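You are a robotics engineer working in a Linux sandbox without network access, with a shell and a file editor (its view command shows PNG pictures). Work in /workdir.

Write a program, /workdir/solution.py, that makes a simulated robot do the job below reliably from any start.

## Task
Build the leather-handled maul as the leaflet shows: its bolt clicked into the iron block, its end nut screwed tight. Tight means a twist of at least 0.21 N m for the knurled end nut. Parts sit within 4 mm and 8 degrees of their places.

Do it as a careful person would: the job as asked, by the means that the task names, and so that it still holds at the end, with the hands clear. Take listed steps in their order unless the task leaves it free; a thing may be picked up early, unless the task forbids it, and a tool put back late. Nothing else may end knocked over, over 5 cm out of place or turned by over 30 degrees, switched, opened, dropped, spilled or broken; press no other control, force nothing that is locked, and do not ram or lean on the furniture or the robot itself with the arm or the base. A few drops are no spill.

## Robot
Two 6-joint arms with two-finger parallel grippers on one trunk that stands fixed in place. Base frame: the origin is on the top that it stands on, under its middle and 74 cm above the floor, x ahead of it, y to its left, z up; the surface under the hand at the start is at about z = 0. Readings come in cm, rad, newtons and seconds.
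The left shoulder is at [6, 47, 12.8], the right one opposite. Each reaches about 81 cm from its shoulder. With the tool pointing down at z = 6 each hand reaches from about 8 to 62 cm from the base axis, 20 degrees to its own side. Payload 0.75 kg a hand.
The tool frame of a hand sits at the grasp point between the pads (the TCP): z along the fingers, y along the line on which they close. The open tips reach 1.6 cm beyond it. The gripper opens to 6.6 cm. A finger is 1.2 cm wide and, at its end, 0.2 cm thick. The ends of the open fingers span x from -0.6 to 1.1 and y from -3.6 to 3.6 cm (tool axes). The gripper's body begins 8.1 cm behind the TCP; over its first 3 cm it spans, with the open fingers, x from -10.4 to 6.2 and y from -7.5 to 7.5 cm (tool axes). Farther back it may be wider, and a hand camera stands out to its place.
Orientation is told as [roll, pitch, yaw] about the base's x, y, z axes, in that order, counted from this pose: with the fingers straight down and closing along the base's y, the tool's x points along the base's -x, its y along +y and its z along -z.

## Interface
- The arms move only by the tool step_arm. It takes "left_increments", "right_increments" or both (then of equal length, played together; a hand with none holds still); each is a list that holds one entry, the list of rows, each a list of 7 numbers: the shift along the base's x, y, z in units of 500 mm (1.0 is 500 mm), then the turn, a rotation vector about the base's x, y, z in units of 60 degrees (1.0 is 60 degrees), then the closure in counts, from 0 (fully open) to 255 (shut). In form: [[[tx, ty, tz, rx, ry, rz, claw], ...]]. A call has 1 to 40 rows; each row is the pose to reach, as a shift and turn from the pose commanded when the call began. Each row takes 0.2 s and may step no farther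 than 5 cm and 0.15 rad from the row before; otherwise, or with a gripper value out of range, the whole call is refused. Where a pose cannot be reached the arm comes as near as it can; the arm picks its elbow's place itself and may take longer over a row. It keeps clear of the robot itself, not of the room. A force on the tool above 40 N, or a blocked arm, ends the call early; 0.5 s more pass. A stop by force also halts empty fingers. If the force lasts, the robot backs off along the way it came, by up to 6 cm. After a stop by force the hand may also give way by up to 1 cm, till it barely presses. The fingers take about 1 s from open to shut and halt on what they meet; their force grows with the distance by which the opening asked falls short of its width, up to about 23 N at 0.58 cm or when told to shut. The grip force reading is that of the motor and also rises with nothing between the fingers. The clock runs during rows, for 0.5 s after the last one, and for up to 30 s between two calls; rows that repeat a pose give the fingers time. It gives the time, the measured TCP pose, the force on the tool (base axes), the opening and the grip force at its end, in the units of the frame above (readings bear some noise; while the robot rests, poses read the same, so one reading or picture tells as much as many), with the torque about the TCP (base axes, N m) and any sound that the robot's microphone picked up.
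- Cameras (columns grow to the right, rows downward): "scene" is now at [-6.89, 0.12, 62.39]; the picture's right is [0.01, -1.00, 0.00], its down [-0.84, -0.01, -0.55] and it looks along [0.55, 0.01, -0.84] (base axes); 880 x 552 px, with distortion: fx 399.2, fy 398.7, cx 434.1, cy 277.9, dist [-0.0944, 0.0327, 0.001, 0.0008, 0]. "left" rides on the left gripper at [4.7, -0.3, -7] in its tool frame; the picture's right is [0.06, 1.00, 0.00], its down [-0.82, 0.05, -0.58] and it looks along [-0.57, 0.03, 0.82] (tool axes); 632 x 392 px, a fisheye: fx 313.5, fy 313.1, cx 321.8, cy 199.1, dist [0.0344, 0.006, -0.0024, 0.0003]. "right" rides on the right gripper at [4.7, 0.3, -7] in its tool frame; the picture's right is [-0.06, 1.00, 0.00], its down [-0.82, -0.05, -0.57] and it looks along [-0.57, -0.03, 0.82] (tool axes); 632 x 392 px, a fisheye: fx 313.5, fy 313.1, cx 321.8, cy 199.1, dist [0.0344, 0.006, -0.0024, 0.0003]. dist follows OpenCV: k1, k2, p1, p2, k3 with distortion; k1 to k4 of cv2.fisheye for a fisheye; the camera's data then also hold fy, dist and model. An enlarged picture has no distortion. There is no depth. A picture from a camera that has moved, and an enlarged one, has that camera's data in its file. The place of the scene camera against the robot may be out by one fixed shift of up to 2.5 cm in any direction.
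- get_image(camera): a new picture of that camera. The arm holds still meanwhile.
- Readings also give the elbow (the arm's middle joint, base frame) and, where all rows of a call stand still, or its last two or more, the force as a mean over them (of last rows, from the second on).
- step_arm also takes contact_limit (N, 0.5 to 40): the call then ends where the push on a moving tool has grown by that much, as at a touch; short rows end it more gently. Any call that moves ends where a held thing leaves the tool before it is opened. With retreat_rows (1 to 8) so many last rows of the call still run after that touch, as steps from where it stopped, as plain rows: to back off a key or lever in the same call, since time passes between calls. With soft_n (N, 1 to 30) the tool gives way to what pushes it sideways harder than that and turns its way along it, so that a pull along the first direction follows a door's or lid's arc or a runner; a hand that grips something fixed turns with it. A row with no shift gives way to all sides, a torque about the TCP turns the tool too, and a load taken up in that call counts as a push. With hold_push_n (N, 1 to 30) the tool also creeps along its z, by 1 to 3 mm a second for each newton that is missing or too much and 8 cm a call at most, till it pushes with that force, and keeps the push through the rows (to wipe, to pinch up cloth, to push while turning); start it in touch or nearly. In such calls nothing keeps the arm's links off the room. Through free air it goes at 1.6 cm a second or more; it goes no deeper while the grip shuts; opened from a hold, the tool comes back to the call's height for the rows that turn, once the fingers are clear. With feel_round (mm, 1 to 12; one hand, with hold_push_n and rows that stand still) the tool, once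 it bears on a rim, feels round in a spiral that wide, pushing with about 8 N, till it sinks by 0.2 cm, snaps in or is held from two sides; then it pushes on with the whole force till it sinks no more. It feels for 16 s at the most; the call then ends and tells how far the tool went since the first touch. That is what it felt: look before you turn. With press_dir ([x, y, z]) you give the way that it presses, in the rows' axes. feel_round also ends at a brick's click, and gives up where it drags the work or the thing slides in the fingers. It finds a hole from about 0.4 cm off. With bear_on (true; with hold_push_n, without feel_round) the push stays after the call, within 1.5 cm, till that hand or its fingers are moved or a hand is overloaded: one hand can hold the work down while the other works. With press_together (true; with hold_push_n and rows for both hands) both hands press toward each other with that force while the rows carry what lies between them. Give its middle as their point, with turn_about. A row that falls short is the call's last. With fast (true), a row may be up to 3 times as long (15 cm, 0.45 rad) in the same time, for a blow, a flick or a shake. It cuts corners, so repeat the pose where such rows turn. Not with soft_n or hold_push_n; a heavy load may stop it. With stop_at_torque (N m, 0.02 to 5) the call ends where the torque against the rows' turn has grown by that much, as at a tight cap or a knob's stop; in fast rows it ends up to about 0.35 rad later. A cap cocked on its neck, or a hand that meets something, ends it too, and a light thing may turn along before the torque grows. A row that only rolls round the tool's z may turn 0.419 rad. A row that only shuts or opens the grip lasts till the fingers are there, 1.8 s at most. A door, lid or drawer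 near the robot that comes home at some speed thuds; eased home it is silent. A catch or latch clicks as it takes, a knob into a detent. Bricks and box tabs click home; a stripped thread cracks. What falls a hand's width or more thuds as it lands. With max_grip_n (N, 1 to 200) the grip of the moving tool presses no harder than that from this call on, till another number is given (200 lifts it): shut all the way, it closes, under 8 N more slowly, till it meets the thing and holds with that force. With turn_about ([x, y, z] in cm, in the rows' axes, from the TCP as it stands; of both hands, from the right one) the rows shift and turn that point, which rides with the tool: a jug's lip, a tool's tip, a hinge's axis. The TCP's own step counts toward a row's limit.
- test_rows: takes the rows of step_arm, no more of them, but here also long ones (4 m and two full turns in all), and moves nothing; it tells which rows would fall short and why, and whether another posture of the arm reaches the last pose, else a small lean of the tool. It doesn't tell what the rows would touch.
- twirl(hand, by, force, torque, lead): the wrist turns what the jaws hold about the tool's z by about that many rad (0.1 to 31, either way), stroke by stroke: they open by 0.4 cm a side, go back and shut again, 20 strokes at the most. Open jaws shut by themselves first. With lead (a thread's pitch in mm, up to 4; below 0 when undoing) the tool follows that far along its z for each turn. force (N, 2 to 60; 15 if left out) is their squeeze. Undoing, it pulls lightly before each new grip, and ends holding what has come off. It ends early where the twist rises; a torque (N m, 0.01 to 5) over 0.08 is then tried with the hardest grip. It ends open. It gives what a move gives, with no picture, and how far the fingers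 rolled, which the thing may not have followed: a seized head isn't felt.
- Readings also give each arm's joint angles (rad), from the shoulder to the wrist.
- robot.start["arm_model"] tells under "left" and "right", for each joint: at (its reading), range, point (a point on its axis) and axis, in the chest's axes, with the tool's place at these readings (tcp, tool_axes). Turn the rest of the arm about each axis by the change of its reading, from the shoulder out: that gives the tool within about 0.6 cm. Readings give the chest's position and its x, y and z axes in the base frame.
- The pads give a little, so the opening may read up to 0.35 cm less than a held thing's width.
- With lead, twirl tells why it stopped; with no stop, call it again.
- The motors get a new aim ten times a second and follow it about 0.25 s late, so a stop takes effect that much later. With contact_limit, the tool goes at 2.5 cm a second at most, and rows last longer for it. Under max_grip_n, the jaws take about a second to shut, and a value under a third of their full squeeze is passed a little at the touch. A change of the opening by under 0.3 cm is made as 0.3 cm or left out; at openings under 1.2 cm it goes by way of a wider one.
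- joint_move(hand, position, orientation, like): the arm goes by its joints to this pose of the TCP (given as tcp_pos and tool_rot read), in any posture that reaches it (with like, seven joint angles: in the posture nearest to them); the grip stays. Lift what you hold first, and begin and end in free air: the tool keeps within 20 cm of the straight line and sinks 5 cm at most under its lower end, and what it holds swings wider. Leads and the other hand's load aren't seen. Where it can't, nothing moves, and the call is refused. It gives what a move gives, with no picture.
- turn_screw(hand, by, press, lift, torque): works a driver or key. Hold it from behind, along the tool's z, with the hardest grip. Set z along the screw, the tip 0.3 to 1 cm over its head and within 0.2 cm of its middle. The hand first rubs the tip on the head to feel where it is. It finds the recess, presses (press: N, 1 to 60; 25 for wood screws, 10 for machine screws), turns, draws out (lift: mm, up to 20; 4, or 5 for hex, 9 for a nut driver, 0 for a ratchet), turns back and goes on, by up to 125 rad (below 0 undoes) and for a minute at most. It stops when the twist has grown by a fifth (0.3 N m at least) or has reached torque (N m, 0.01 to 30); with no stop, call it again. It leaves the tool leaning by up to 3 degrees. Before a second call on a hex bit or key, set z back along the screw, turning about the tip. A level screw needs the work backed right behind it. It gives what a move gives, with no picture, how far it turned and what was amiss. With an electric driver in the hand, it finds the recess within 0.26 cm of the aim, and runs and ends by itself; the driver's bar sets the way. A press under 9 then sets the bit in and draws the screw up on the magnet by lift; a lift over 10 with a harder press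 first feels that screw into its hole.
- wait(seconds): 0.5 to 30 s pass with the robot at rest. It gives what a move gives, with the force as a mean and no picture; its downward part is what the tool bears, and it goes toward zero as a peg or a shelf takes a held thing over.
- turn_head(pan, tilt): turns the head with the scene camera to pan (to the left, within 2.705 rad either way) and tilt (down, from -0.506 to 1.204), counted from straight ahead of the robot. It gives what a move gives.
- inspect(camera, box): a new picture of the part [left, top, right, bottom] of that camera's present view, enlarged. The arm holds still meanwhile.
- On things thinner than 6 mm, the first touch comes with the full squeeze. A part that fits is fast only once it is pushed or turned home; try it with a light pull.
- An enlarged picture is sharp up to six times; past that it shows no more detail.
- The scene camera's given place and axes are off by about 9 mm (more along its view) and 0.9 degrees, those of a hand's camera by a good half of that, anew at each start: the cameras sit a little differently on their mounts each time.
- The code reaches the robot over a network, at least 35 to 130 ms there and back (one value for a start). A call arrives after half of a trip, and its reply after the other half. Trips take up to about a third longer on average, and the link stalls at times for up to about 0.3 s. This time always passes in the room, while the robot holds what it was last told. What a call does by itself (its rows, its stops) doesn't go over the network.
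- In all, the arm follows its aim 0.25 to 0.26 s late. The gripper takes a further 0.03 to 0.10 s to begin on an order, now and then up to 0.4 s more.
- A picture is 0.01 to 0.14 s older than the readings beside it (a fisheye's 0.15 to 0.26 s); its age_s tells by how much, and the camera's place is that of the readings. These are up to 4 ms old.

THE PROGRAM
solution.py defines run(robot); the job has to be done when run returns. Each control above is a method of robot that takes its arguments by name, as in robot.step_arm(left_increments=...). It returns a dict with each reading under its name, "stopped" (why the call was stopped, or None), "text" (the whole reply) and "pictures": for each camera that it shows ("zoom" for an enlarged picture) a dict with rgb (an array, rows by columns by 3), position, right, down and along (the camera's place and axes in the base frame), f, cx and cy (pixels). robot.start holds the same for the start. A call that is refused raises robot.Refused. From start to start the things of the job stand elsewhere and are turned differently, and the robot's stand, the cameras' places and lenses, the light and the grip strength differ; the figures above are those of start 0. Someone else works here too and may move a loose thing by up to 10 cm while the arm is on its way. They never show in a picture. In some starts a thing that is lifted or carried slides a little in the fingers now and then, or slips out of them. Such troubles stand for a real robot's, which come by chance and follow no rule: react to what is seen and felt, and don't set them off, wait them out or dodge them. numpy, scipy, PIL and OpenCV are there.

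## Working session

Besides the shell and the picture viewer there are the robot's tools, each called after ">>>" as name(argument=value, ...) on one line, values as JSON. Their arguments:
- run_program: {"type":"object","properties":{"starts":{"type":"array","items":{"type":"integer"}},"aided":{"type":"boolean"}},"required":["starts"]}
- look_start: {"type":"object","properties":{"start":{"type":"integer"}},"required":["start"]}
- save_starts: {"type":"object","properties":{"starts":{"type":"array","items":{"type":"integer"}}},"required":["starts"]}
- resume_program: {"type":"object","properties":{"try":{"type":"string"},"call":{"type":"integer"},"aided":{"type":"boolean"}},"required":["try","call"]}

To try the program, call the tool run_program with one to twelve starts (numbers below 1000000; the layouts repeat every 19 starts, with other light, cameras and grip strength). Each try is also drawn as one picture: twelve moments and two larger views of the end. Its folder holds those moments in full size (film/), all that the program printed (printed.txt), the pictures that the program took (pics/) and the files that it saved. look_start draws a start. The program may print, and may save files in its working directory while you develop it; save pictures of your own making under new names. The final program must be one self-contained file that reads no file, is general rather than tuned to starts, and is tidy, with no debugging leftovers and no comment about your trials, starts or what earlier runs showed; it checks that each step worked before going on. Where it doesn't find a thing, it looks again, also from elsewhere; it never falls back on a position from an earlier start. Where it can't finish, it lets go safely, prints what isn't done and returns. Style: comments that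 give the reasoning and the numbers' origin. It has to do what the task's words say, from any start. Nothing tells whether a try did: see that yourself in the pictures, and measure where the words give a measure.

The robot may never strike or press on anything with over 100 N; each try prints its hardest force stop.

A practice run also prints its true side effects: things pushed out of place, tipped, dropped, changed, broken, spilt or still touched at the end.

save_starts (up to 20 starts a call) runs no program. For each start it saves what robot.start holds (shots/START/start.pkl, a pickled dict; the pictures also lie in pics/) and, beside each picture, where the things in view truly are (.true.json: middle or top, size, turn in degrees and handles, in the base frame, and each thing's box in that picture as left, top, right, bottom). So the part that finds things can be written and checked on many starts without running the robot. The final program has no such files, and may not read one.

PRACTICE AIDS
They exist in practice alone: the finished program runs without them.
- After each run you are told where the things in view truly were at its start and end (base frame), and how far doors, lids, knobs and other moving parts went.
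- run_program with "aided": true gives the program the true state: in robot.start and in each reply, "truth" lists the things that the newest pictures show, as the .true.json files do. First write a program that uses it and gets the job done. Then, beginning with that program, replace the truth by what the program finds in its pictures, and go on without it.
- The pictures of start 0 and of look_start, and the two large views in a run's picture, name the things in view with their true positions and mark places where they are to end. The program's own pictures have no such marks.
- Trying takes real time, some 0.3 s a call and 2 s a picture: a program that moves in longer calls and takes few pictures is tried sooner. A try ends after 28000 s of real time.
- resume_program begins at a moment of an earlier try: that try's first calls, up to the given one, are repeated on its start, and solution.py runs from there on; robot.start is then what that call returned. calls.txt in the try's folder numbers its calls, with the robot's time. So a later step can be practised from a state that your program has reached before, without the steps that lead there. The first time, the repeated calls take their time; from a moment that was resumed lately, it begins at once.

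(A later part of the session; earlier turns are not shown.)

```bash
cd /workdir && sed -n 262,560p src/70_job.py
```

```text
    def awkwardness(self, arm, grasp, thing):
        """Of a pose with the fingers round a thing, with the way in and out; infinite if it cannot be taken."""
        joints = arm.solve(grasp)
        if joints is None:
            return np.inf
        paths = [arm.line(moved(grasp, shift), joints) for shift in (-6 * grasp[:3, 2], 7 * UP)]
        if any(path is None for path in paths):
            return np.inf
        path = np.vstack(paths)
        gaps = self.room.gaps(arm, path, thing.kind.opening, [thing], floor=-10).min(0)
        room, own = min(gaps[0] + 1.3, *gaps[1:-1]), gaps[-1] - self.shyness
        if room < 0.4 or gaps[0] < 0.15 or own < 0.8:
            return np.inf
        slack = np.minimum(path - arm.limits[0], arm.limits[1] - path).min()
        return (2 * max(0, 2 - room) + 2.5 * max(0, 2.8 - own)  # little room, for an arm that strays by 1 cm
                + 5 * max(0, 0.6 - path[:, 4].min()) + 4 * max(0, 0.2 - slack)  # a straight wrist, a joint at its end
                + 0.5 * abs(wrap(heading_of(grasp) - self.work_heading(arm)))  # a long way round to the bolt
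                + 0.3 * np.abs(path[:, 3]).max())

    def plan_grasp(self, arm, thing):
        """The heading and lean with which the arm takes a thing most easily; None if it cannot.

        A part that has fallen is taken so that it can go straight on the bolt,
        the hand leaning more there; one that is upside down has to be turned over first.
        """
        kind, plans = thing.kind, []
        tilts = list(zip(kind.tilts, (0, 2, 4)))
        if not thing.standing:
            tilts += zip(np.radians([55, 62, 70]), (1, 1.5, 2.5))
        if not thing.standing and kind is not BOLT:
            tilts += zip(np.radians([78, 105, 120, 135, 150]), (4, 20, 21, 22, 23))
        for end_up in [thing] + [thing.reversed()] * (kind.reversible and not thing.standing):
            for tilt, penalty in tilts:
                for heading in np.radians(np.arange(0, 360, 4)):
                    grasp = end_up.grasp(heading, tilt)
                    slant = abs(grasp[2, 1])
                    if grasp[2, 2] < -0.5 and slant < 0.4:  # the fingers point down, and the jaws are about level
                        cost = penalty + 8 * slant + self.awkwardness(arm, grasp, thing)
                        plans.append((cost, heading, tilt, end_up.pose))
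        cost, heading, tilt, thing.pose = min(plans, key=lambda plan: plan[0], default=(np.inf, 0, 0, thing.pose))
        note('plan', arm.side, thing.kind.name, cost, np.degrees(wrap(heading - arm.bearing(thing.place))), np.degrees(tilt))
        return (heading, tilt) if cost < np.inf else None

    def watch(self, arm):
        """Sets a hand where its camera has the whole bolt in view, about square to the other's."""
        if arm is self.watcher:
            return
        self.park(self.other(arm))
        heading = self.work_heading(self.other(arm))
        poses = [self.camera_on(arm, self.maul.place + 13 * UP, heading - apart * np.sign(heading), tilt, 25, 0.6)
                 for apart in np.roll((1.85, 1.6, 2.1), -(self.attempt // 2)) for tilt in (0.55, 0.75)]
        self.go(arm, next((pose for pose in poses if self.room.allows(arm, pose, 3)), poses[0]), FULL_OPENING)
        self.watcher = arm

    def fetch(self, kind):
        """Takes a part of that kind; after trouble, a hand first has a good look at it."""
        def room_for(thing):
            return min(26, *(np.linalg.norm(thing.place - arm.shoulder) for arm in self.arms.values()))

        # Of two alike, first one that has fallen, else the one that is less cramped by an arm's foot.
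        things = sorted((thing for thing in self.room.things if thing.kind is kind),
                        key=lambda thing: (thing.standing, -room_for(thing)))
        for thing in things:
            self.blanks.append((kind, thing.middle))  # till the fingers have it
            if self.attempt or not thing.standing:
                self.lost.setdefault(kind, thing.middle)
                index, thing = self.room.things.index(thing), self.examine(thing)
                if thing is None:
                    raise Trouble('the %s is not where it seemed to be' % kind.name)
                self.room.things[index] = thing
                self.room.widen(thing)
            if self.reach_for(thing):
                return
            self.make_room(thing)
        self.lost.setdefault(kind, self.maul.place)
        raise Trouble('no %s can be reached' % kind.name)

    def reach_for(self, thing):
        """Takes a thing with the nearer hand that can, the other one watching the bolt; tells whether one can."""
        for arm in self.nearest_first(thing.place):
            self.watch(self.other(arm))
            plan = self.plan_grasp(arm, thing)
            if plan is not None:
                self.take(arm, thing, plan)
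                return True
        return False

    def make_room(self, thing):
        """Sets a part that leaves no room for a finger beside a thing to where another has stood."""
        for part in sorted(self.room.things, key=thing.gap_to):
            if part.standing and part not in (thing, self.maul) and thing.gap_to(part) < 2.5:
                free = [pose for pose in self.vacated
                        if all(Thing(part.kind, pose).gap_to(other) > 1.5 for other in self.room.things)]
                if free and self.reach_for(part):
                    part.pose = min(free, key=lambda pose: np.linalg.norm(pose[:3, 3] - part.place))
                    self.put_back(self.holder)
                    raise Trouble('the %s was in the way' % part.kind.name)

    def take(self, arm, thing, plan):
        """Closes in on a thing, looking from 6 and from 3 cm, then grips and lifts it."""
        kind = thing.kind

        def short_of_grasp(by):
            grasp = thing.grasp(*plan)
            return moved(grasp, -by * grasp[:3, 2])

        for _ in range(3):  # the plan was made for where the head saw the thing
            cost = self.awkwardness(arm, thing.grasp(*plan), thing)
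            self.go(arm, short_of_grasp(6), FULL_OPENING)
            if self.see(arm, thing, 3.0 if thing.standing else 1.0) is None:
                raise Trouble('the %s is not where it was' % kind.name)
            if self.awkwardness(arm, thing.grasp(*plan), thing) < cost + 1.5:
                break
            plan = self.plan_grasp(arm, thing)
            if plan is None:
                raise Trouble('the %s is out of reach' % kind.name)
        self.slide(arm, short_of_grasp(3.0))
        if self.see(arm, thing, 0.8) is None:
            raise Trouble('the %s is not where it was' % kind.name)
        self.slide(arm, short_of_grasp(0), 1.0, opening=kind.opening)
        self.in_hand = np.linalg.inv(arm.pose) @ thing.pose
        note('miss', difference(short_of_grasp(0), arm.pose)[:3])
        arm.grip(0)
        note('took', kind.name, np.degrees(plan), 'gap', arm.opening, 'squeeze', self.robot.last[arm.side + '_finger_force'])
        if not -0.5 < arm.opening - 2 * kind.radius < 0.3:  # the pads give by up to 0.35 cm
            raise Trouble('the fingers missed the %s' % kind.name)
        self.holder, self.held = arm, thing
        self.room.things.remove(thing)
        self.lost.pop(kind, None)
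        self.blanks = []
        if thing.standing and kind is not BOLT:
            self.vacated.append(thing.pose)
        heights = np.arange(kind.radius / 2, kind.height, max(kind.radius, 1.5))
        arm.load = np.c_[apply(self.in_hand, np.outer(heights, UP)), np.full(len(heights), kind.radius)]
        self.slide(arm, moved(arm.pose, 7 * UP), 1.0)
        if plan[1] > np.pi / 2:
            self.put_back(arm)
            raise Trouble('the %s lay upside down' % kind.name)

    def put_back(self, arm):
        """Lets the held part down where it was taken from, as upright and as low as the hand can bring it."""
        thing, plans = self.held, []
        corners = apply(self.in_hand, thing.kind.bare.corners())
        ground, hand = thing.kind.ground(thing.pose), hand_balls(thing.kind.opening)
        least = np.where(hand[:, 3], TRAY_RIM + 0.3, ground + 0.1) + hand[:, 3]  # only the fingers go under a rim
        for tilt in np.radians([30, 38, 45, 55, 65, 75, 85, 95]):
            for heading in np.radians(np.arange(0, 360, 15)):
                pose = frame(axes=hand_axes(heading, tilt))
                pose[:2, 3] = (thing.middle - apply(pose, corners.mean(0)))[:2]
                pose[2, 3] = ground + 0.1 - apply(pose, corners)[:, 2].min()
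                drop = max(0, (least - apply(pose, hand[:, :3])[:, 2]).max())
                pose, lean = moved(pose, drop * UP), lean_of(pose @ self.in_hand)
                # A flat part falls back on its underside from up to about 1 rad.
                plans.append((5 * lean + 40 * max(0, lean - 0.9) + drop + self.awkwardness(arm, pose, thing), pose))
        cost, pose = min(plans, key=lambda plan: plan[0])
        note('put back', cost, pose[:3, 3], np.degrees(lean_of(pose @ self.in_hand)))
        if cost == np.inf:
            raise Trouble('there is no room to put the %s down' % thing.kind.name)
        self.go(arm, moved(pose, 7 * UP))
        self.slide(arm, pose, 1.0, touching=True)
        self.let_go(arm)
        self.lost[thing.kind] = thing.middle
        self.slide(arm, moved(arm.pose, -6 * pose[:3, 2]))

    def let_go(self, arm):
        self.holder, arm.load = None, np.empty((0, 4))
        arm.grip(self.held.kind.opening)


# ------------------------------------------------------------------- building


class Job(Bench):
    """The leaflet's steps, one part after another."""

    def __init__(self, robot):
        super().__init__(robot)
        self.axis = {}  # for each arm, the foot of the bolt's axis where that arm finds it
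        self.threading = None  # the arm that has brought the next part to the bolt
        self.gap = 0.0  # under the nut
        self.twist = 0.0  # the most that the nut has taken

    def set_axis(self):
        self.axis = {side: frame(self.maul.place * (1, 1, 0), rotation(yaw_of(self.maul.pose) * UP))
                     for side in self.arms}

    # -- poses on the bolt's axis

    def on_axis(self, arm, height, heading=None, keyed=False):
        """The tool's pose that has the held thing on the axis, its underside at `height`."""
        axis = self.axis[arm.side]
        yaw = yaw_of(np.linalg.inv(axis) @ arm.pose @ self.in_hand)
        if keyed:
            yaw -= wrap(yaw, np.pi / 3)
        part = axis @ frame(height * UP, rotation(yaw * UP))
        pose = part @ np.linalg.inv(self.in_hand)
        return pose if heading is None else moved(pose, turn=wrap(heading - heading_of(pose)) * UP, about=part[:3, 3])

    def height(self, arm):
        return (np.linalg.inv(self.axis[arm.side]) @ arm.pose @ self.in_hand)[2, 3]

    def lowest(self, foot):
        """How far down the bolt the hand can take a part: leaning by under 53 degrees, it has its
        housing in the bolt's way, which begins 9 cm (with room to spare) behind the fingertips."""
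        upright = -self.in_hand[2, 2]  # the cosine of the hand's lean
        return foot if upright < 0.6 else max(foot, BOLT_TOP - 9 / upright)

    def hover(self, arm, top, bottom, headings):
        """Takes the held thing over the axis, at the first heading that lets it go straight down."""
        for heading in headings:
            pose = self.on_axis(arm, top, heading)
            joints = arm.solve(pose)
            path = None if joints is None else arm.line(self.on_axis(arm, bottom, heading), joints)
            if path is not None and path[:, 4].min() > 0.3:
                gaps = self.room.gaps(arm, path, without=[self.maul], floor=0).min(0)
                if gaps.min() > 0.3 and gaps[-1] > 2.5:
                    return self.go(arm, pose)
        raise Trouble('the %s arm does not reach the bolt' % arm.side)

    # -- measuring

    def find_in_hand(self, arm, shapes, yaws=(0,)):
        """Finds the held thing anew: it may have slid, or swung about the line between the fingertips."""
        pose = arm.pose @ self.in_hand
        view = arm.look(apply(pose, [0 * UP, min(self.held.kind.height, 5) * UP]), 1.2 + max(self.held.kind.radius, 1))
        fits = []
        for swing in (0, -0.1, 0.1, -0.22, 0.22, -0.38, 0.38):
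            swung = moved(pose, turn=swing * arm.pose[:3, 1], about=apply(arm.pose, TIP_CORNER))
            fits += [find(view, Group(*shapes), swung @ frame(axes=rotation(yaw * UP)), [0.6] * 3 + [0.06, 0.06, 0.2],
                          0.9, 0.9, arm.fingers(0.08), (12, 6, 3, 2.5)) for yaw in yaws]
            fit = max(fits, key=lambda fit: fit.support)
            if fit.support > 0.6:
                break
        note('in hand', fit.support, len(fits), difference(pose, fit.pose)[:3], np.degrees(difference(pose, fit.pose)[3:]))
        if fit.support > 0.35:
            self.in_hand = np.linalg.inv(arm.pose) @ fit.pose

    def sight(self, arm, held, fixed, level, reach):
        """The held thing's pose against the fixed one, whose frame is on the axis at `level`; None if unseen.

        A camera is sharp across its sight and dull along it, so both hands'
        are used. The watching hand's own place is uncertain, but it is out by
        the same for both things.
        """
        axis = self.axis[arm.side]
        guesses = [arm.pose @ self.in_hand, frame(apply(axis, level * UP), rotation(yaw_of(axis) * UP))]
        # Unknown: a shift and turn each for the held thing, the fixed one and the watching camera.
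        spread = np.r_[[1.0] * 3, [0.1] * 3, [1.0] * 3, 0.006, 0.006, 0.1, [0.3] * 3, [0.008] * 3]
        information, pull, found = np.diag(spread ** -2.0), np.zeros(18), []
        for camera in (arm, self.other(arm)):
            apart = apply(self.axis[camera.side], level * UP) - guesses[1][:3, 3]
            poses = [moved(guess, apart) for guess in guesses]
            view = camera.look([poses[0][:3, 3] + 1.5 * UP, poses[1][:3, 3] - 1.5 * UP], 1.8 + reach)
            solids = [(corners + apart, margin) for corners, margin in arm.fingers(0.08 if camera is arm else 0.2)]
            for k, shapes in enumerate((held, fixed)):
                slack = [reach] * 3 + ([0.05, 0.05, 0.1] if k == 0 else [0.01, 0.01, 0.03])
                fit = find(view, Group(*shapes), poses[k], slack, reach, reach, solids, (10, 5, 3, 2.5))
                solids = solids + [(apply(fit.pose, shape.corners()), 0.05) for shape in shapes if k == 0]
                found.append(fit.support)
                if fit.support < 0.35:
                    continue
                # Blur widens or narrows an outline. That reads as 1 % of a part's distance,
                # and leaves next to nothing known of the thin bolt's.
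                along = np.r_[(0.01, 0.25)[k] * (poses[k][:3, 3] - view.eye), 0, 0, 0]
                weight = np.linalg.inv(fit.covariance + np.outer(along, along) + np.diag([1e-4] * 3 + [2e-5] * 3))
                rows = np.zeros((6, 18))
                rows[:, 6 * k:6 * k + 6], rows[:, 12:] = np.eye(6), np.eye(6) * (camera is not arm)
                information += rows.T @ weight @ rows
                pull += rows.T @ weight @ difference(poses[k], fit.pose)
        change = np.linalg.solve(information, pull).reshape(3, 6)
        part, post = (moved(guess, step[:3], step[3:]) for guess, step in zip(guesses, change))
        self.in_hand = np.linalg.inv(arm.pose) @ part
        self.axis[arm.side] = post @ frame(-level * UP)
        self.axis[self.other(arm).side] = moved(self.axis[arm.side], apart + change[2, :3])
        relative = np.linalg.inv(post) @ part
        note('sight', np.array(found), 'rel', relative[:3, 3], 'lean', np.degrees(relative[:2, 2]).round(1), 'yaw', np.degrees(wrap(yaw_of(relative), np.pi / 3)).round(1), 'hand', self.in_hand[:3, 3], 'post', post[:3, 3])
        return relative if sorted(found)[1] >= 0.35 else None  # shiny parts can be lost to one camera

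    def seated(self, kind):
        """Whether the watching hand finds the next part in its place on the bolt."""
        foot, camera = self.maul.seat(kind) + self.gap, self.other(self.threading)
        self.watch(camera)
        pose = frame(apply(self.axis[camera.side], foot * UP))
        view = camera.look([pose[:3, 3] - UP, pose[:3, 3] + (kind.height + 1) * UP], kind.radius + 0.7)
        fit = find(view, kind.shape, pose, [0.3, 0.3, 0.7, 0.01, 0.01, 1e-3], 0.7, 0.5,
                   self.threading.fingers(0.3), (8, 4, 2.5))
        note('seat', kind.name, fit.support, difference(pose, fit.pose)[:3], truth(self.robot, kind.name.split()[0 if kind.shape is RING else -1] + (' l' if kind.shape is RING else ''), self.maul.place))
        return fit.support > 0.35 and abs(fit.pose[2, 3] - foot) < 0.6

    # -- putting on

    def enter(self, arm, held, fixed, level, depth, play, nudges, keyed=False):
        """Lines the held thing up within `play` over the fixed one, and lowers it `depth` into or onto it.

        The arm stops about 1 mm off its aim. So a thing that lands on the rim
        is slid toward the middle, with each of the forces `nudges` in turn.
        """
        for _ in range(5):
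```

```bash
cd /workdir && cat src/40_arm.py src/50_parts.py
```

```text
# ---------------------------------------------------------------------- arms

JOINTS = [0, 1, 3, 4, 5, 6]  # the third of the seven readings is no joint
FULL_OPENING = 6.6
# Friction leaves each joint this far behind its command (rad), as read after moves both ways.
FRICTION_LAG = np.array([2.5, 11.0, 8.0, 3.0, 2.5, 3.0]) * 1e-3
STIFFNESS = np.array([130.0, 265, 227, 65, 140, 15])  # N m/rad: the force readings against the joints' give
WRIST_FRICTION = 0.04  # N m: what the last joint's torque reads when it turns freely
SAG = 0.3e-3  # rad by which a joint sinks for each cm that the hand's weight stands out from it
FINGER_END = np.array([0.4, 0.0, 1.575])  # midway between the fingertips, tool axes
TIP_CORNER = np.array([0.887, 0.0, 1.575])  # the tips' corner on the camera's side: the lowest of a leaning hand


class Trouble(Exception):
    """A step didn't work out."""


def closure(opening):
    return float(np.clip(255 * (1 - opening / FULL_OPENING), 0, 255))


def finger_corner(opening, side, back, camera_side, outer):
    """A point on a finger's long edge, `back` from its tip; the tapers are measured in pictures."""
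    x = TIP_CORNER[0] + 0.204 * back if camera_side else -0.088 - 0.362 * back
    y = opening / 2 + (0.205 + 0.42 * back if outer else 0.1 * back)
    return x, side * y, TIP_CORNER[2] - back


def finger_corners(opening, side, backs):
    return np.array([finger_corner(opening, side, back, camera_side, outer)
                     for back in backs for camera_side in (0, 1) for outer in (0, 1)])


def finger_edges(opening):
    """The three edges of each finger that the hand's camera sees against the room."""
    ends = (((0, 0, 0), (4.5, 0, 0)), ((0, 0, 0), (0, 1, 0)), ((0, 1, 1), (4, 1, 1)))
    return Lines([[finger_corner(opening, side, *end) for end in pair] for side in (1, -1) for pair in ends])


def hand_balls(opening):
    """Balls (x, y, z, radius) that fill the hand as it is specified: fingers, rail, camera, housing and wrist."""
    fingers = np.vstack([finger_corners(opening, side, (0, 1.5, 3, 5, 7)) for side in (1, -1)])
    rail = [(x, y, -8.5, 1.7) for x in (-1.2, 1.2) for y in (-6.2, -3.1, 0, 3.1, 6.2)]
    body = [(4.95, 0, -8.3, 1.35), (-9.2, 0, -10.9, 3.0), (-4.5, 0, -10.5, 2.0),
            (0, 0, -13, 3.2), (0, 0, -17, 3.2), (0, 0, -20, 3.8)]
    return np.vstack([np.c_[fingers, np.zeros(len(fingers))], rail, body])


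class Arm:
    """One arm: where its hand truly is, and how to bring it somewhere.

    The joint readings are off by constant angles, `offsets`; poses given to
    or by an arm are true ones, joint angles are those that it reads.
    """

    def __init__(self, robot, side, arms):
        self.robot, self.side, self.arms = robot, side, arms
        start = robot.start
        model = start['arm_model'][side]
        chest = frame(start['chest position'], np.array(start['chest axes']).T)
        self.axes = unit(np.array(model['axis'])[JOINTS]) @ chest[:3, :3].T
        self.points = apply(chest, np.array(model['point'])[JOINTS])
        self.shoulder = self.points[1]
        self.twists = np.zeros((6, 4, 4))
        self.twists[:, :3, :3] = [np.cross(np.eye(3), axis) for axis in self.axes]
        self.twists[:, :3, 3] = np.cross(self.points, self.axes)
        self.home = np.array(model['at'])[JOINTS]
        self.home_pose = chest @ frame(model['tcp'], np.array(model['tool_axes']).T)
        self.limits = np.array(model['range'])[JOINTS].T + [[0.04], [-0.04]]  # with room for the lag
        self.offsets = np.zeros(6)
        self.read(start)
        self.command = self.joints.copy()
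        self.bias = np.zeros(6)  # where the joints rest against their command, friction and sag apart
        self.lag = FRICTION_LAG
        self.anchored, self.mounted = False, False
        self.clicked = False
        self.claw = 0.0
        self.strain = np.zeros(6)  # how far the command lies beyond the joints so as to push
        self.load = np.empty((0, 4))  # balls that fill what the hand holds, tool axes
        self.wide = View(start['pictures'][side])
        read_axes = Rotation.from_euler('xyz', start[side + '_tool_rot']).as_matrix() @ FINGERS_DOWN
        self.mount = np.linalg.inv(frame(start[side + '_tcp_pos'], read_axes)) @ self.wide.pose

    def read(self, reply):
        self.joints = np.array(reply[self.side + '_joint angles'])[JOINTS]
        self.opening = reply[self.side + '_finger_gap']
        self.torque = np.array(reply[self.side + '_ft_torque'])

    # -- kinematics

    def links(self, angles):
        """How each link has moved from its home pose, for one or many sets of true angles."""
        change = (angles - self.home)[..., None, None]
        links = np.eye(4) + np.sin(change) * self.twists + (1 - np.cos(change)) * (self.twists @ self.twists)
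        for j in range(1, 6):
            links[..., j, :, :] = links[..., j - 1, :, :] @ links[..., j, :, :]
        return links

    def pose_at(self, joints):
        return self.links(joints + self.offsets)[..., 5, :, :] @ self.home_pose

    @property
    def pose(self):
        return self.pose_at(self.joints)

    def jacobian(self, joints, point):
        links = self.links(joints + self.offsets)
        axes = np.einsum('jab,jb->ja', links[:, :3, :3], self.axes)
        points = np.einsum('jab,jb->ja', links[:, :3, :3], self.points) + links[:, :3, 3]
        return np.vstack([np.cross(axes, point - points).T, axes.T])

    def bearing(self, place):
        return np.arctan2(place[1] - self.shoulder[1], place[0] - self.shoulder[0])

    def solve(self, pose, near=None):
        """Joint readings for a pose, or None. The wrist always bends the same way, and never
        by under 0.2 rad: when it is straight, a small move swings two joints round."""
        joints = np.array(self.home if near is None else near, float)
        weight = np.array([1, 1, 1, 20, 20, 20.0])  # a turn counts by the hand's length
        for _ in range(80):
            here = self.pose_at(joints)
            error = weight * difference(here, pose)
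            if np.abs(error).max() < 2e-3:
                break
            jacobian = weight[:, None] * self.jacobian(joints, here[:3, 3])
            step = np.linalg.solve(jacobian.T @ jacobian + 0.3 * np.eye(6), jacobian.T @ error)
            joints += step * min(1, 0.4 / np.abs(step).max())
        else:
            return None
        if joints[4] < 0:
            joints[3:] = (joints + self.offsets)[3:] * (1, -1, 1) + (np.pi, 0, np.pi) - self.offsets[3:]
        joints = wrap(joints)
        inside = (joints > self.limits[0]).all() and (joints < self.limits[1]).all()
        return joints if inside and joints[4] > 0.2 and joints[2] < 2.95 else None

    def line(self, end, start=None, about=None):
        """Joint readings along a straight move of the TCP, or of a point that rides with it."""
        path = [self.joints if start is None else start]
        begin = self.pose_at(path[0])
        about = begin[:3, 3] if about is None else about
        turn = difference(begin, end)[3:]
        shift = apply(end @ np.linalg.inv(begin), about) - about
        count = int(max(np.linalg.norm(shift) / 1.5, np.linalg.norm(turn) / 0.06)) + 1
        for share in np.arange(1, count + 1) / count:
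            joints = self.solve(moved(begin, share * shift, share * turn, about), path[-1])
            if joints is None or np.abs(joints - path[-1]).max() > 0.5:
                return None
            path.append(joints)

    def balls(self, joints, opening=None):
        """Balls that fill the forearm, the hand and its load, for many sets of joint readings."""
        links = self.links(np.atleast_2d(joints) + self.offsets)
        forearm = np.linspace(self.points[2], self.points[4], 7)[:-1]
        hand = np.vstack([hand_balls(self.opening if opening is None else opening), self.load])
        groups = (links[:, 2], forearm), (links[:, 5], apply(self.home_pose, hand[:, :3]))
        centres = np.concatenate([np.einsum('nab,kb->nka', link[:, :3, :3], points) + link[:, None, :3, 3]
                                  for link, points in groups], 1)
        return centres, np.r_[np.full(len(forearm), 4.0), hand[:, 3]]

    def fingers(self, margin):
        """The fingers as solids that hide things from a camera."""
        return [(apply(self.pose, finger_corners(self.opening, side, (0, 7))), margin) for side in (1, -1)]

    # -- motion

    def follow(self, path, speed=3.0, opening=None, touching=False, push=(0, 0, 0), **options):
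        """Runs along joint readings at `speed` cm a row, easing in and out; gives the reply.

        Each joint is commanded its friction lag beyond where it is to go, so
        that it gets there. What then remains is taken as the arm's sag, unless
        the hand is `touching` something. `push` is a force for the fingertips to end with.
        """
        if opening is not None:
            self.claw = closure(opening)
        poses = self.pose_at(path)
        steps = np.array([difference(a, b) for a, b in zip(poses, poses[1:])])
        # A row's limits are 5 cm and 0.15 rad; 1.3 is the peak speed of the easing over the mean.
        cost = np.max([np.linalg.norm(steps[:, :3], axis=1) / speed, np.linalg.norm(steps[:, 3:], axis=1) / 0.11,
                       np.abs(np.diff(path, axis=0)).max(1) / 0.16], axis=0)
        marks = np.r_[0, np.cumsum(cost + 1e-9)]
        time = np.linspace(0, 1, int(1.3 * marks[-1]) + 2)[1:]
        eased = (time - 0.3 * np.sin(2 * np.pi * time) / (2 * np.pi)) * marks[-1]
        aims = np.array([np.interp(eased, marks, column) for column in path.T]).T
        # A command that merely lies lower would also push sideways; this one pushes just as asked.
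        strain = push @ self.jacobian(path[-1], apply(poses[-1], FINGER_END))[:3] / 100 / STIFFNESS
        sags = [self.sag(path[0]), self.sag(path[-1])]
        place, way, commands = self.joints, np.zeros(6), [self.command - self.strain]
        for aim, share in zip(aims, eased / marks[-1]):
            moves = np.abs(aim - place) > 3e-4
            way, place = np.where(moves, np.sign(aim - place), way), np.where(moves, aim, place)
            middle = place - self.bias - (1 - share) * sags[0] - share * sags[1]
            kept = np.clip(commands[-1], middle - self.lag, middle + self.lag)
            commands.append(np.where(moves, middle + way * self.lag, kept))
        # Two rows at rest let the arm arrive; a sideways push builds up slowly, over five more.
        slow = 5 * bool(np.any(push[:2]))
        commands = commands[1:] + commands[-1:] * (2 + slow)
        shares = np.interp(np.arange(len(commands)), [-1, 2 + slow], [0, 1])[:, None]
        commands, self.strain = list(commands + shares * strain + (1 - shares) * self.strain), strain
        for first in range(0, len(commands), 40):
            reply = self.send(commands[first:first + 40], **options)
            if reply['stopped']:
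                return reply
        note('    moved', self.side[0], 'miss', (self.joints - path[-1]) * 1e3, 'way', way, difference(poses[-1], self.pose)[:3], 'F', reply[self.side + '_wrist_force'])
        if not touching:
            # A fast move ends anywhere in the friction's play, so it teaches less.
            miss = (self.joints - path[-1]) * np.abs(way) * (0.5 if speed < 2 else 0.2)
            self.bias = self.bias + miss
            self.lag = np.clip(self.lag - 0.4 * way * miss, 0.6 * FRICTION_LAG, 1.7 * FRICTION_LAG)
        return reply

    def sag(self, joints):
        """Of each joint under the hand's weight, whose middle is 11.5 cm behind the TCP."""
        return -SAG * self.jacobian(joints, apply(self.pose_at(joints), (-1.5, 0, -11.5)))[2]

    def anchor(self):
        """Makes the command known. Rows count from it, and at the start or after a stop it can only
        be guessed; joint_move sets it outright. Needs free air."""
        command = self.joints - self.sag(self.joints)
        pose = self.pose_at(command - self.offsets)
        angles = Rotation.from_matrix(pose[:3, :3] @ FINGERS_DOWN).as_euler('xyz')
        try:
            reply = self.robot.joint_move(hand=self.side, position=pose[:3, 3].tolist(), orientation=angles.tolist(),
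                                          like=np.insert(command, 2, 0).tolist())
        except self.robot.Refused:
            return
        self.command, self.bias, self.anchored = command, np.zeros(6), True
        self.heed(reply)

    def send(self, commands, **options):
        """Has the arm run through commands for its joints, a row each."""
        poses = self.pose_at(np.array([self.command, *commands]) - self.offsets)  # as the robot reckons them
        units = np.repeat([50.0, np.radians(60)], 3)
        rows = [[*map(float, difference(poses[0], pose) / units), self.claw] for pose in poses[1:]]
        try:
            reply = self.robot.step_arm(**{self.side + '_increments': [rows]}, **options)
        except self.robot.Refused as refusal:
            self.lose_command()
            raise Trouble(str(refusal))
        self.command = commands[-1]
        self.heed(reply)
        return reply

    def heed(self, reply):
        """Takes in a reply; a move that fell short counts as stopped."""
        for arm in self.arms.values():
            arm.read(reply)
        self.clicked |= 'snap' in (reply.get('heard') or '')  # the microphone's word for a catch that takes
        if not reply['stopped'] and 'out of reach' in reply['text']:
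            reply['stopped'] = 'the %s arm fell short' % self.side
        if reply['stopped']:
            self.lose_command()

    def lose_command(self):
        """A call that stopped or fell short leaves the command about where the arm rests."""
        self.command, self.anchored, self.strain = self.joints - self.bias - self.sag(self.joints), False, np.zeros(6)

    def grip(self, opening):
        self.claw = closure(opening)
        return self.send([self.command] * 2)

    # -- the hand's camera

    def look(self, points, margin):
        """An enlarged view of the points and `margin` cm around them."""
        self.wide.pose = self.pose @ self.mount
        pixels = self.wide.project(points)
        size = np.array(self.wide.rgb.shape[1::-1])
        if not self.wide.inside(pixels.mean(0), -20):
            raise Trouble('the %s camera does not face what it is to look at' % self.side)
        pad = margin * self.wide.focal[0] / np.linalg.norm(np.mean(points, 0) - self.wide.eye)
        low, high = np.maximum(pixels.min(0) - pad, 0), np.minimum(pixels.max(0) + pad, size)
        half = np.clip((high - low).max() / 2, size[0] / 12, size[1] / 2 - 1)  # sharp up to six times
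        middle = np.clip((low + high) / 2, half, size - half)
        box = [int(v) for v in (*(middle - half), *(middle + half))]
        return View(self.robot.inspect(camera=self.side, box=box)['pictures']['zoom'], self.wide.pose)

    def find_mount(self, picture):
        """Places the camera on the hand by the fingers in its picture."""
        fit = find(View(picture, self.mount), finger_edges(self.opening), np.eye(4),
                   [0.4] * 3 + [0.008] * 3, reach=1.4, depth=2.5, reaches=(10, 6, 4, 2.5))
        note('mount', self.side, fit.support, fit.pose[:3, 3])
        if fit.support > 0.7:
            self.mount, self.mounted = np.linalg.inv(fit.pose) @ self.mount, True


# --------------------------------------------------------------------- parts
# Sizes as measured in enlarged pictures; each frame sits in the middle of the underside.

TRAY_FLOOR = 0.4
TRAY_RIM = 1.7
BOSS_TOP, SOCKET_FLOOR = 3.5, 2.2
BOLT_LENGTH, BOLT_RADIUS, HEAD_HEIGHT = 20.5, 0.5, 1.3
BOLT_TOP = SOCKET_FLOOR + BOLT_LENGTH
STACK_FOOT = 3.6  # the first plate's underside
PITCH, LEAD_IN = 0.15, 0.2  # of the thread, and how far the nut slips on before that takes
TIGHT = 0.21  # N m, as the task asks


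def disc(radius, bottom, top):
    return Turned([(0, bottom), (radius, bottom), (radius, top), (0, top)])


def shaft(bottom, top=BOLT_LENGTH):
    """The bolt between two heights. Its last 2.7 cm are threaded, which makes it a little thinner."""
    thread = BOLT_LENGTH - 2.7
    profile = [(BOLT_RADIUS, z) for z in (bottom, min(top, thread)) if bottom < thread]
    if top > thread:
        profile += [(0.46, max(bottom, thread)), (0.46, top - 0.2), (0.48, top - 0.12), (0.38, top), (0, top)]
    return Turned(profile)


IRON = Turned([(0, 0), (5.9, 0), (6.2, 0.3), (6.2, 1.9), (5.9, SOCKET_FLOOR), (0, SOCKET_FLOOR)])
BOSS = disc(1.8, SOCKET_FLOOR, BOSS_TOP)
SOCKET_FLATS = 1.76
HEAD = Prism(1.7, HEAD_HEIGHT)
BOLT_FOOT = Turned([(0, 0), (0.92, 0), (0.92, HEAD_HEIGHT), (BOLT_RADIUS, HEAD_HEIGHT), (BOLT_RADIUS, 7)])
WHOLE_BOLT = Group(BOLT_FOOT, shaft(BOLT_FOOT.height))
CUP = Turned([(0, 0), (1.4, 0), (1.4, 1.3), (1.1, 1.3), (1.1, 1.29)])  # on the tray; the bolt stands in it


class Kind:
    """A kind of part: its shape, its colour, and how a hand takes it.

    `colour` is red over green, green over blue, and green over a tray's, on
    the circle `face` (radius, height) of its top.
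    `hold` is the height of the fingertips' lowest corner over its underside.
    `tilts` are the leans of the hand (degrees), the best first. The bolt has
    to pass in front of the hand, and clears its housing from 55 degrees on;
    flat parts allow no such lean, or the hand's camera would meet the tray.
    """

    def __init__(self, name, shape, colour, face, hold, tilts, reversible=False, radius=None, height=None, bare=None):
        self.name, self.shape, self.colour, self.face = name, shape, colour, face
        self.hold, self.tilts = hold, np.radians(tilts)
        self.radius = shape.radius if radius is None else radius
        self.height = shape.height if height is None else height
        self.bare = shape if bare is None else bare  # as it looks out of its holder
        self.reversible = reversible  # the same either way up
        self.opening = min(FULL_OPENING, 2 * self.radius + 1.8)  # of the fingers that go round it

    def ground(self, pose):
        """The height of its lowest point."""
        return apply(pose, self.bare.corners())[:, 2].min()


BRASS = 1.47, 2.05, 1.0
RING = tube(1.7, 1.6, 0.04, grooves=(0.4, 0.8, 1.2))
BLOCK = Kind('iron block', Group(IRON, BOSS), (0.94, 0.95, 1.0), (4.5, 2.2), 0, [],
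             radius=6.2, height=BOSS_TOP, bare=IRON)
BOLT = Kind('bolt', Group(CUP, shaft(HEAD_HEIGHT, 6)), (1.03, 0.99, 1.0), (1.25, 1.3), 2.3, [55],
            radius=BOLT_RADIUS, height=BOLT_LENGTH, bare=BOLT_FOOT)
PLATE = Kind('end plate', tube(2.6, 0.9, 0.1), BRASS, (1.8, 0.9), 0.15, [47, 38, 30], True)
CORE = Kind('core weight', tube(1.55, 5.4, 0.2), (1.19, 1.02, 1.2), (1.0, 5.4), 2.0, [55], True)
NYLON = Kind('nylon head', tube(2.8, 5.6, 0.2, bore=1.6), (1.07, 1.08, 2.9), (2.1, 5.6), 2.0, [55], True)
FERRULE = Kind('ferrule', bored([(2.2, 0), (2.2, 0.6), (1.7, 1.5)]), (1.1, 1.03, 1.35), (1.2, 1.5), 0.12, [45, 38, 30])
TAN = Kind('tan ring', RING, (1.39, 1.77, 1.7), (1.2, 1.6), 0.35, [45, 38, 30], True)
BLACK = Kind('black ring', RING, (1.18, 1.05, 0.48), (1.2, 1.6), 0.35, [45, 38, 30], True)
RED = Kind('red ring', RING, (3.5, 1.1, 0.46), (1.2, 1.6), 0.35, [45, 38, 30], True)
POMMEL = Kind('pommel', bored([(1.7, 0), (2, 0.4), (2, 1.2), (1.9, 1.3)]), BRASS, (1.3, 1.3), 0.35, [45, 38, 30])
NUT = Kind('end nut', Turned([(0.5, 0.07), (0.5, 0.06), (0.56, 0), (1.45, 0), (1.45, 1.6), (0, 1.9)]),
           BRASS, (1.2, 1.6), 0.4, [45, 38, 30])

# The leaflet's steps 3 to 13, from the block up.
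STACK = [PLATE, CORE, NYLON, PLATE, FERRULE, TAN, BLACK, RED, BLACK, TAN, POMMEL]
KINDS = [BLOCK, BOLT, *STACK, NUT]


class Thing:
    """A part where it was last seen. One that is not `standing` as it was laid out may lie any way."""

    def __init__(self, kind, pose, standing=True):
        self.kind, self.pose, self.standing = kind, pose, standing
        self.shape = kind.shape if standing else kind.bare
        self.floor = pose[2, 3]  # the height of what it stands on

    @property
    def place(self):
        return self.pose[:3, 3]

    @property
    def middle(self):
        return apply(self.pose, self.kind.bare.height / 2 * UP)

    def pillars(self):
        """Upright cylinders (middle, radius, top) that hold it."""
        radius, height = self.kind.radius, self.kind.height
        if self.standing:
            return [(self.place[:2], radius, self.place[2] + height)]
        axis = apply(self.pose, np.outer(np.linspace(0, height, int(height / 2) + 2), UP))
        return [(point[:2], radius, point[2] + radius * np.sin(lean_of(self.pose))) for point in axis]

    def gap_to(self, other):
        return min(np.linalg.norm(a - b) - r - s for a, r, _ in self.pillars() for b, s, _ in other.pillars())

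    def overlaps(self, other):
        """Whether the two cannot both be there; the bolt counts with its cup."""
        apart = np.linalg.norm((self.middle - other.middle)[:2])
        return apart < max(self.kind.radius, 1.4) + max(other.kind.radius, 1.4) - 0.3

    def points(self):
        """Corners of a box round its lowest 6 cm, to aim a camera at."""
        r, h = max(self.kind.radius, 1.4), min(self.kind.height, 6)
        return apply(self.pose, [(x, y, z) for x, y in ((r, 0), (0, r), (-r, 0), (0, -r)) for z in (0, h)])

    def reversed(self):
        """The same part, its other end taken for the underside."""
        return Thing(self.kind, self.pose @ frame(self.kind.height * UP, FINGERS_DOWN), False)

    def grasp(self, heading, tilt):
        """The tool's pose for taking it; the heading and the lean are in the part's own frame.

        The jaws close in toward their tips, so they touch a little beyond
        the part's axis; that is where the tips' corner goes.
        """
        axes, hold = hand_axes(heading, tilt), self.kind.hold * UP
        if self.kind is BOLT:  # a hand that leans more holds it higher, to keep its camera off the table
            hold += 4 * (tilt - BOLT.tilts[0]) * UP
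        ahead = (0.1 + 0.07 * self.kind.radius) * np.array([np.cos(heading), np.sin(heading), 0])
        grasp = self.pose @ frame(hold + ahead - axes @ TIP_CORNER, axes)
        if self.standing:
            return grasp
        # What rolls comes to rest against a rim, so the tips stay over that if they can.
        lowest = max(min(TRAY_RIM + 0.1, apply(self.pose, hold)[2] - 0.3), self.kind.ground(self.pose) + 0.12)
        tips = np.vstack([finger_corners(2 * self.kind.radius, side, [0]) for side in (1, -1)])
        return moved(grasp, max(0, lowest - apply(grasp, tips)[:, 2].min()) * UP)


class Maul(Thing):
    """The block and what is on it so far."""

    def __init__(self, pose):
        super().__init__(BLOCK, pose)
        self.parts = []  # the kind of each, and the height of its underside

    @property
    def top(self):
        """Of the stack on the bolt."""
        return max([STACK_FOOT] + [foot + kind.height for kind, foot in self.parts[1:]])

    def seat(self, kind):
        """The height of the next part's underside. The nylon head goes over the core, down to the same plate."""
        return SOCKET_FLOOR if kind is BOLT else self.parts[-1][1] if kind is NYLON else self.top

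    def add(self, kind):
        self.parts.append((kind, self.seat(kind)))
        self.shape = Group(IRON, BOSS, *(kind.shape.raised(foot) for kind, foot in self.parts[1:4]))

    def post(self, level):
        """The shapes that stand on the axis from 5 cm under `level` up, in a frame at that level."""
        shapes = [kind.shape.raised(foot - level) for kind, foot in self.parts[1:] if foot + kind.height > level - 5]
        return shapes + [shaft(max(level - 6, self.top) - SOCKET_FLOOR).raised(SOCKET_FLOOR - level)]

    def pillars(self):
        return [(self.place[:2], kind.radius, foot + kind.height) for kind, foot in [(BLOCK, 0), *self.parts]]

    def hides(self, eye, place):
        """Whether a place lies behind what is on the block, or within 1 cm of that."""
        solids = [(disc(radius, 0, top).corners() + (*middle, 0), 1.0) for middle, radius, top in self.pillars()[1:]]
        return hidden_by(solids, eye, place[None])[0]
```

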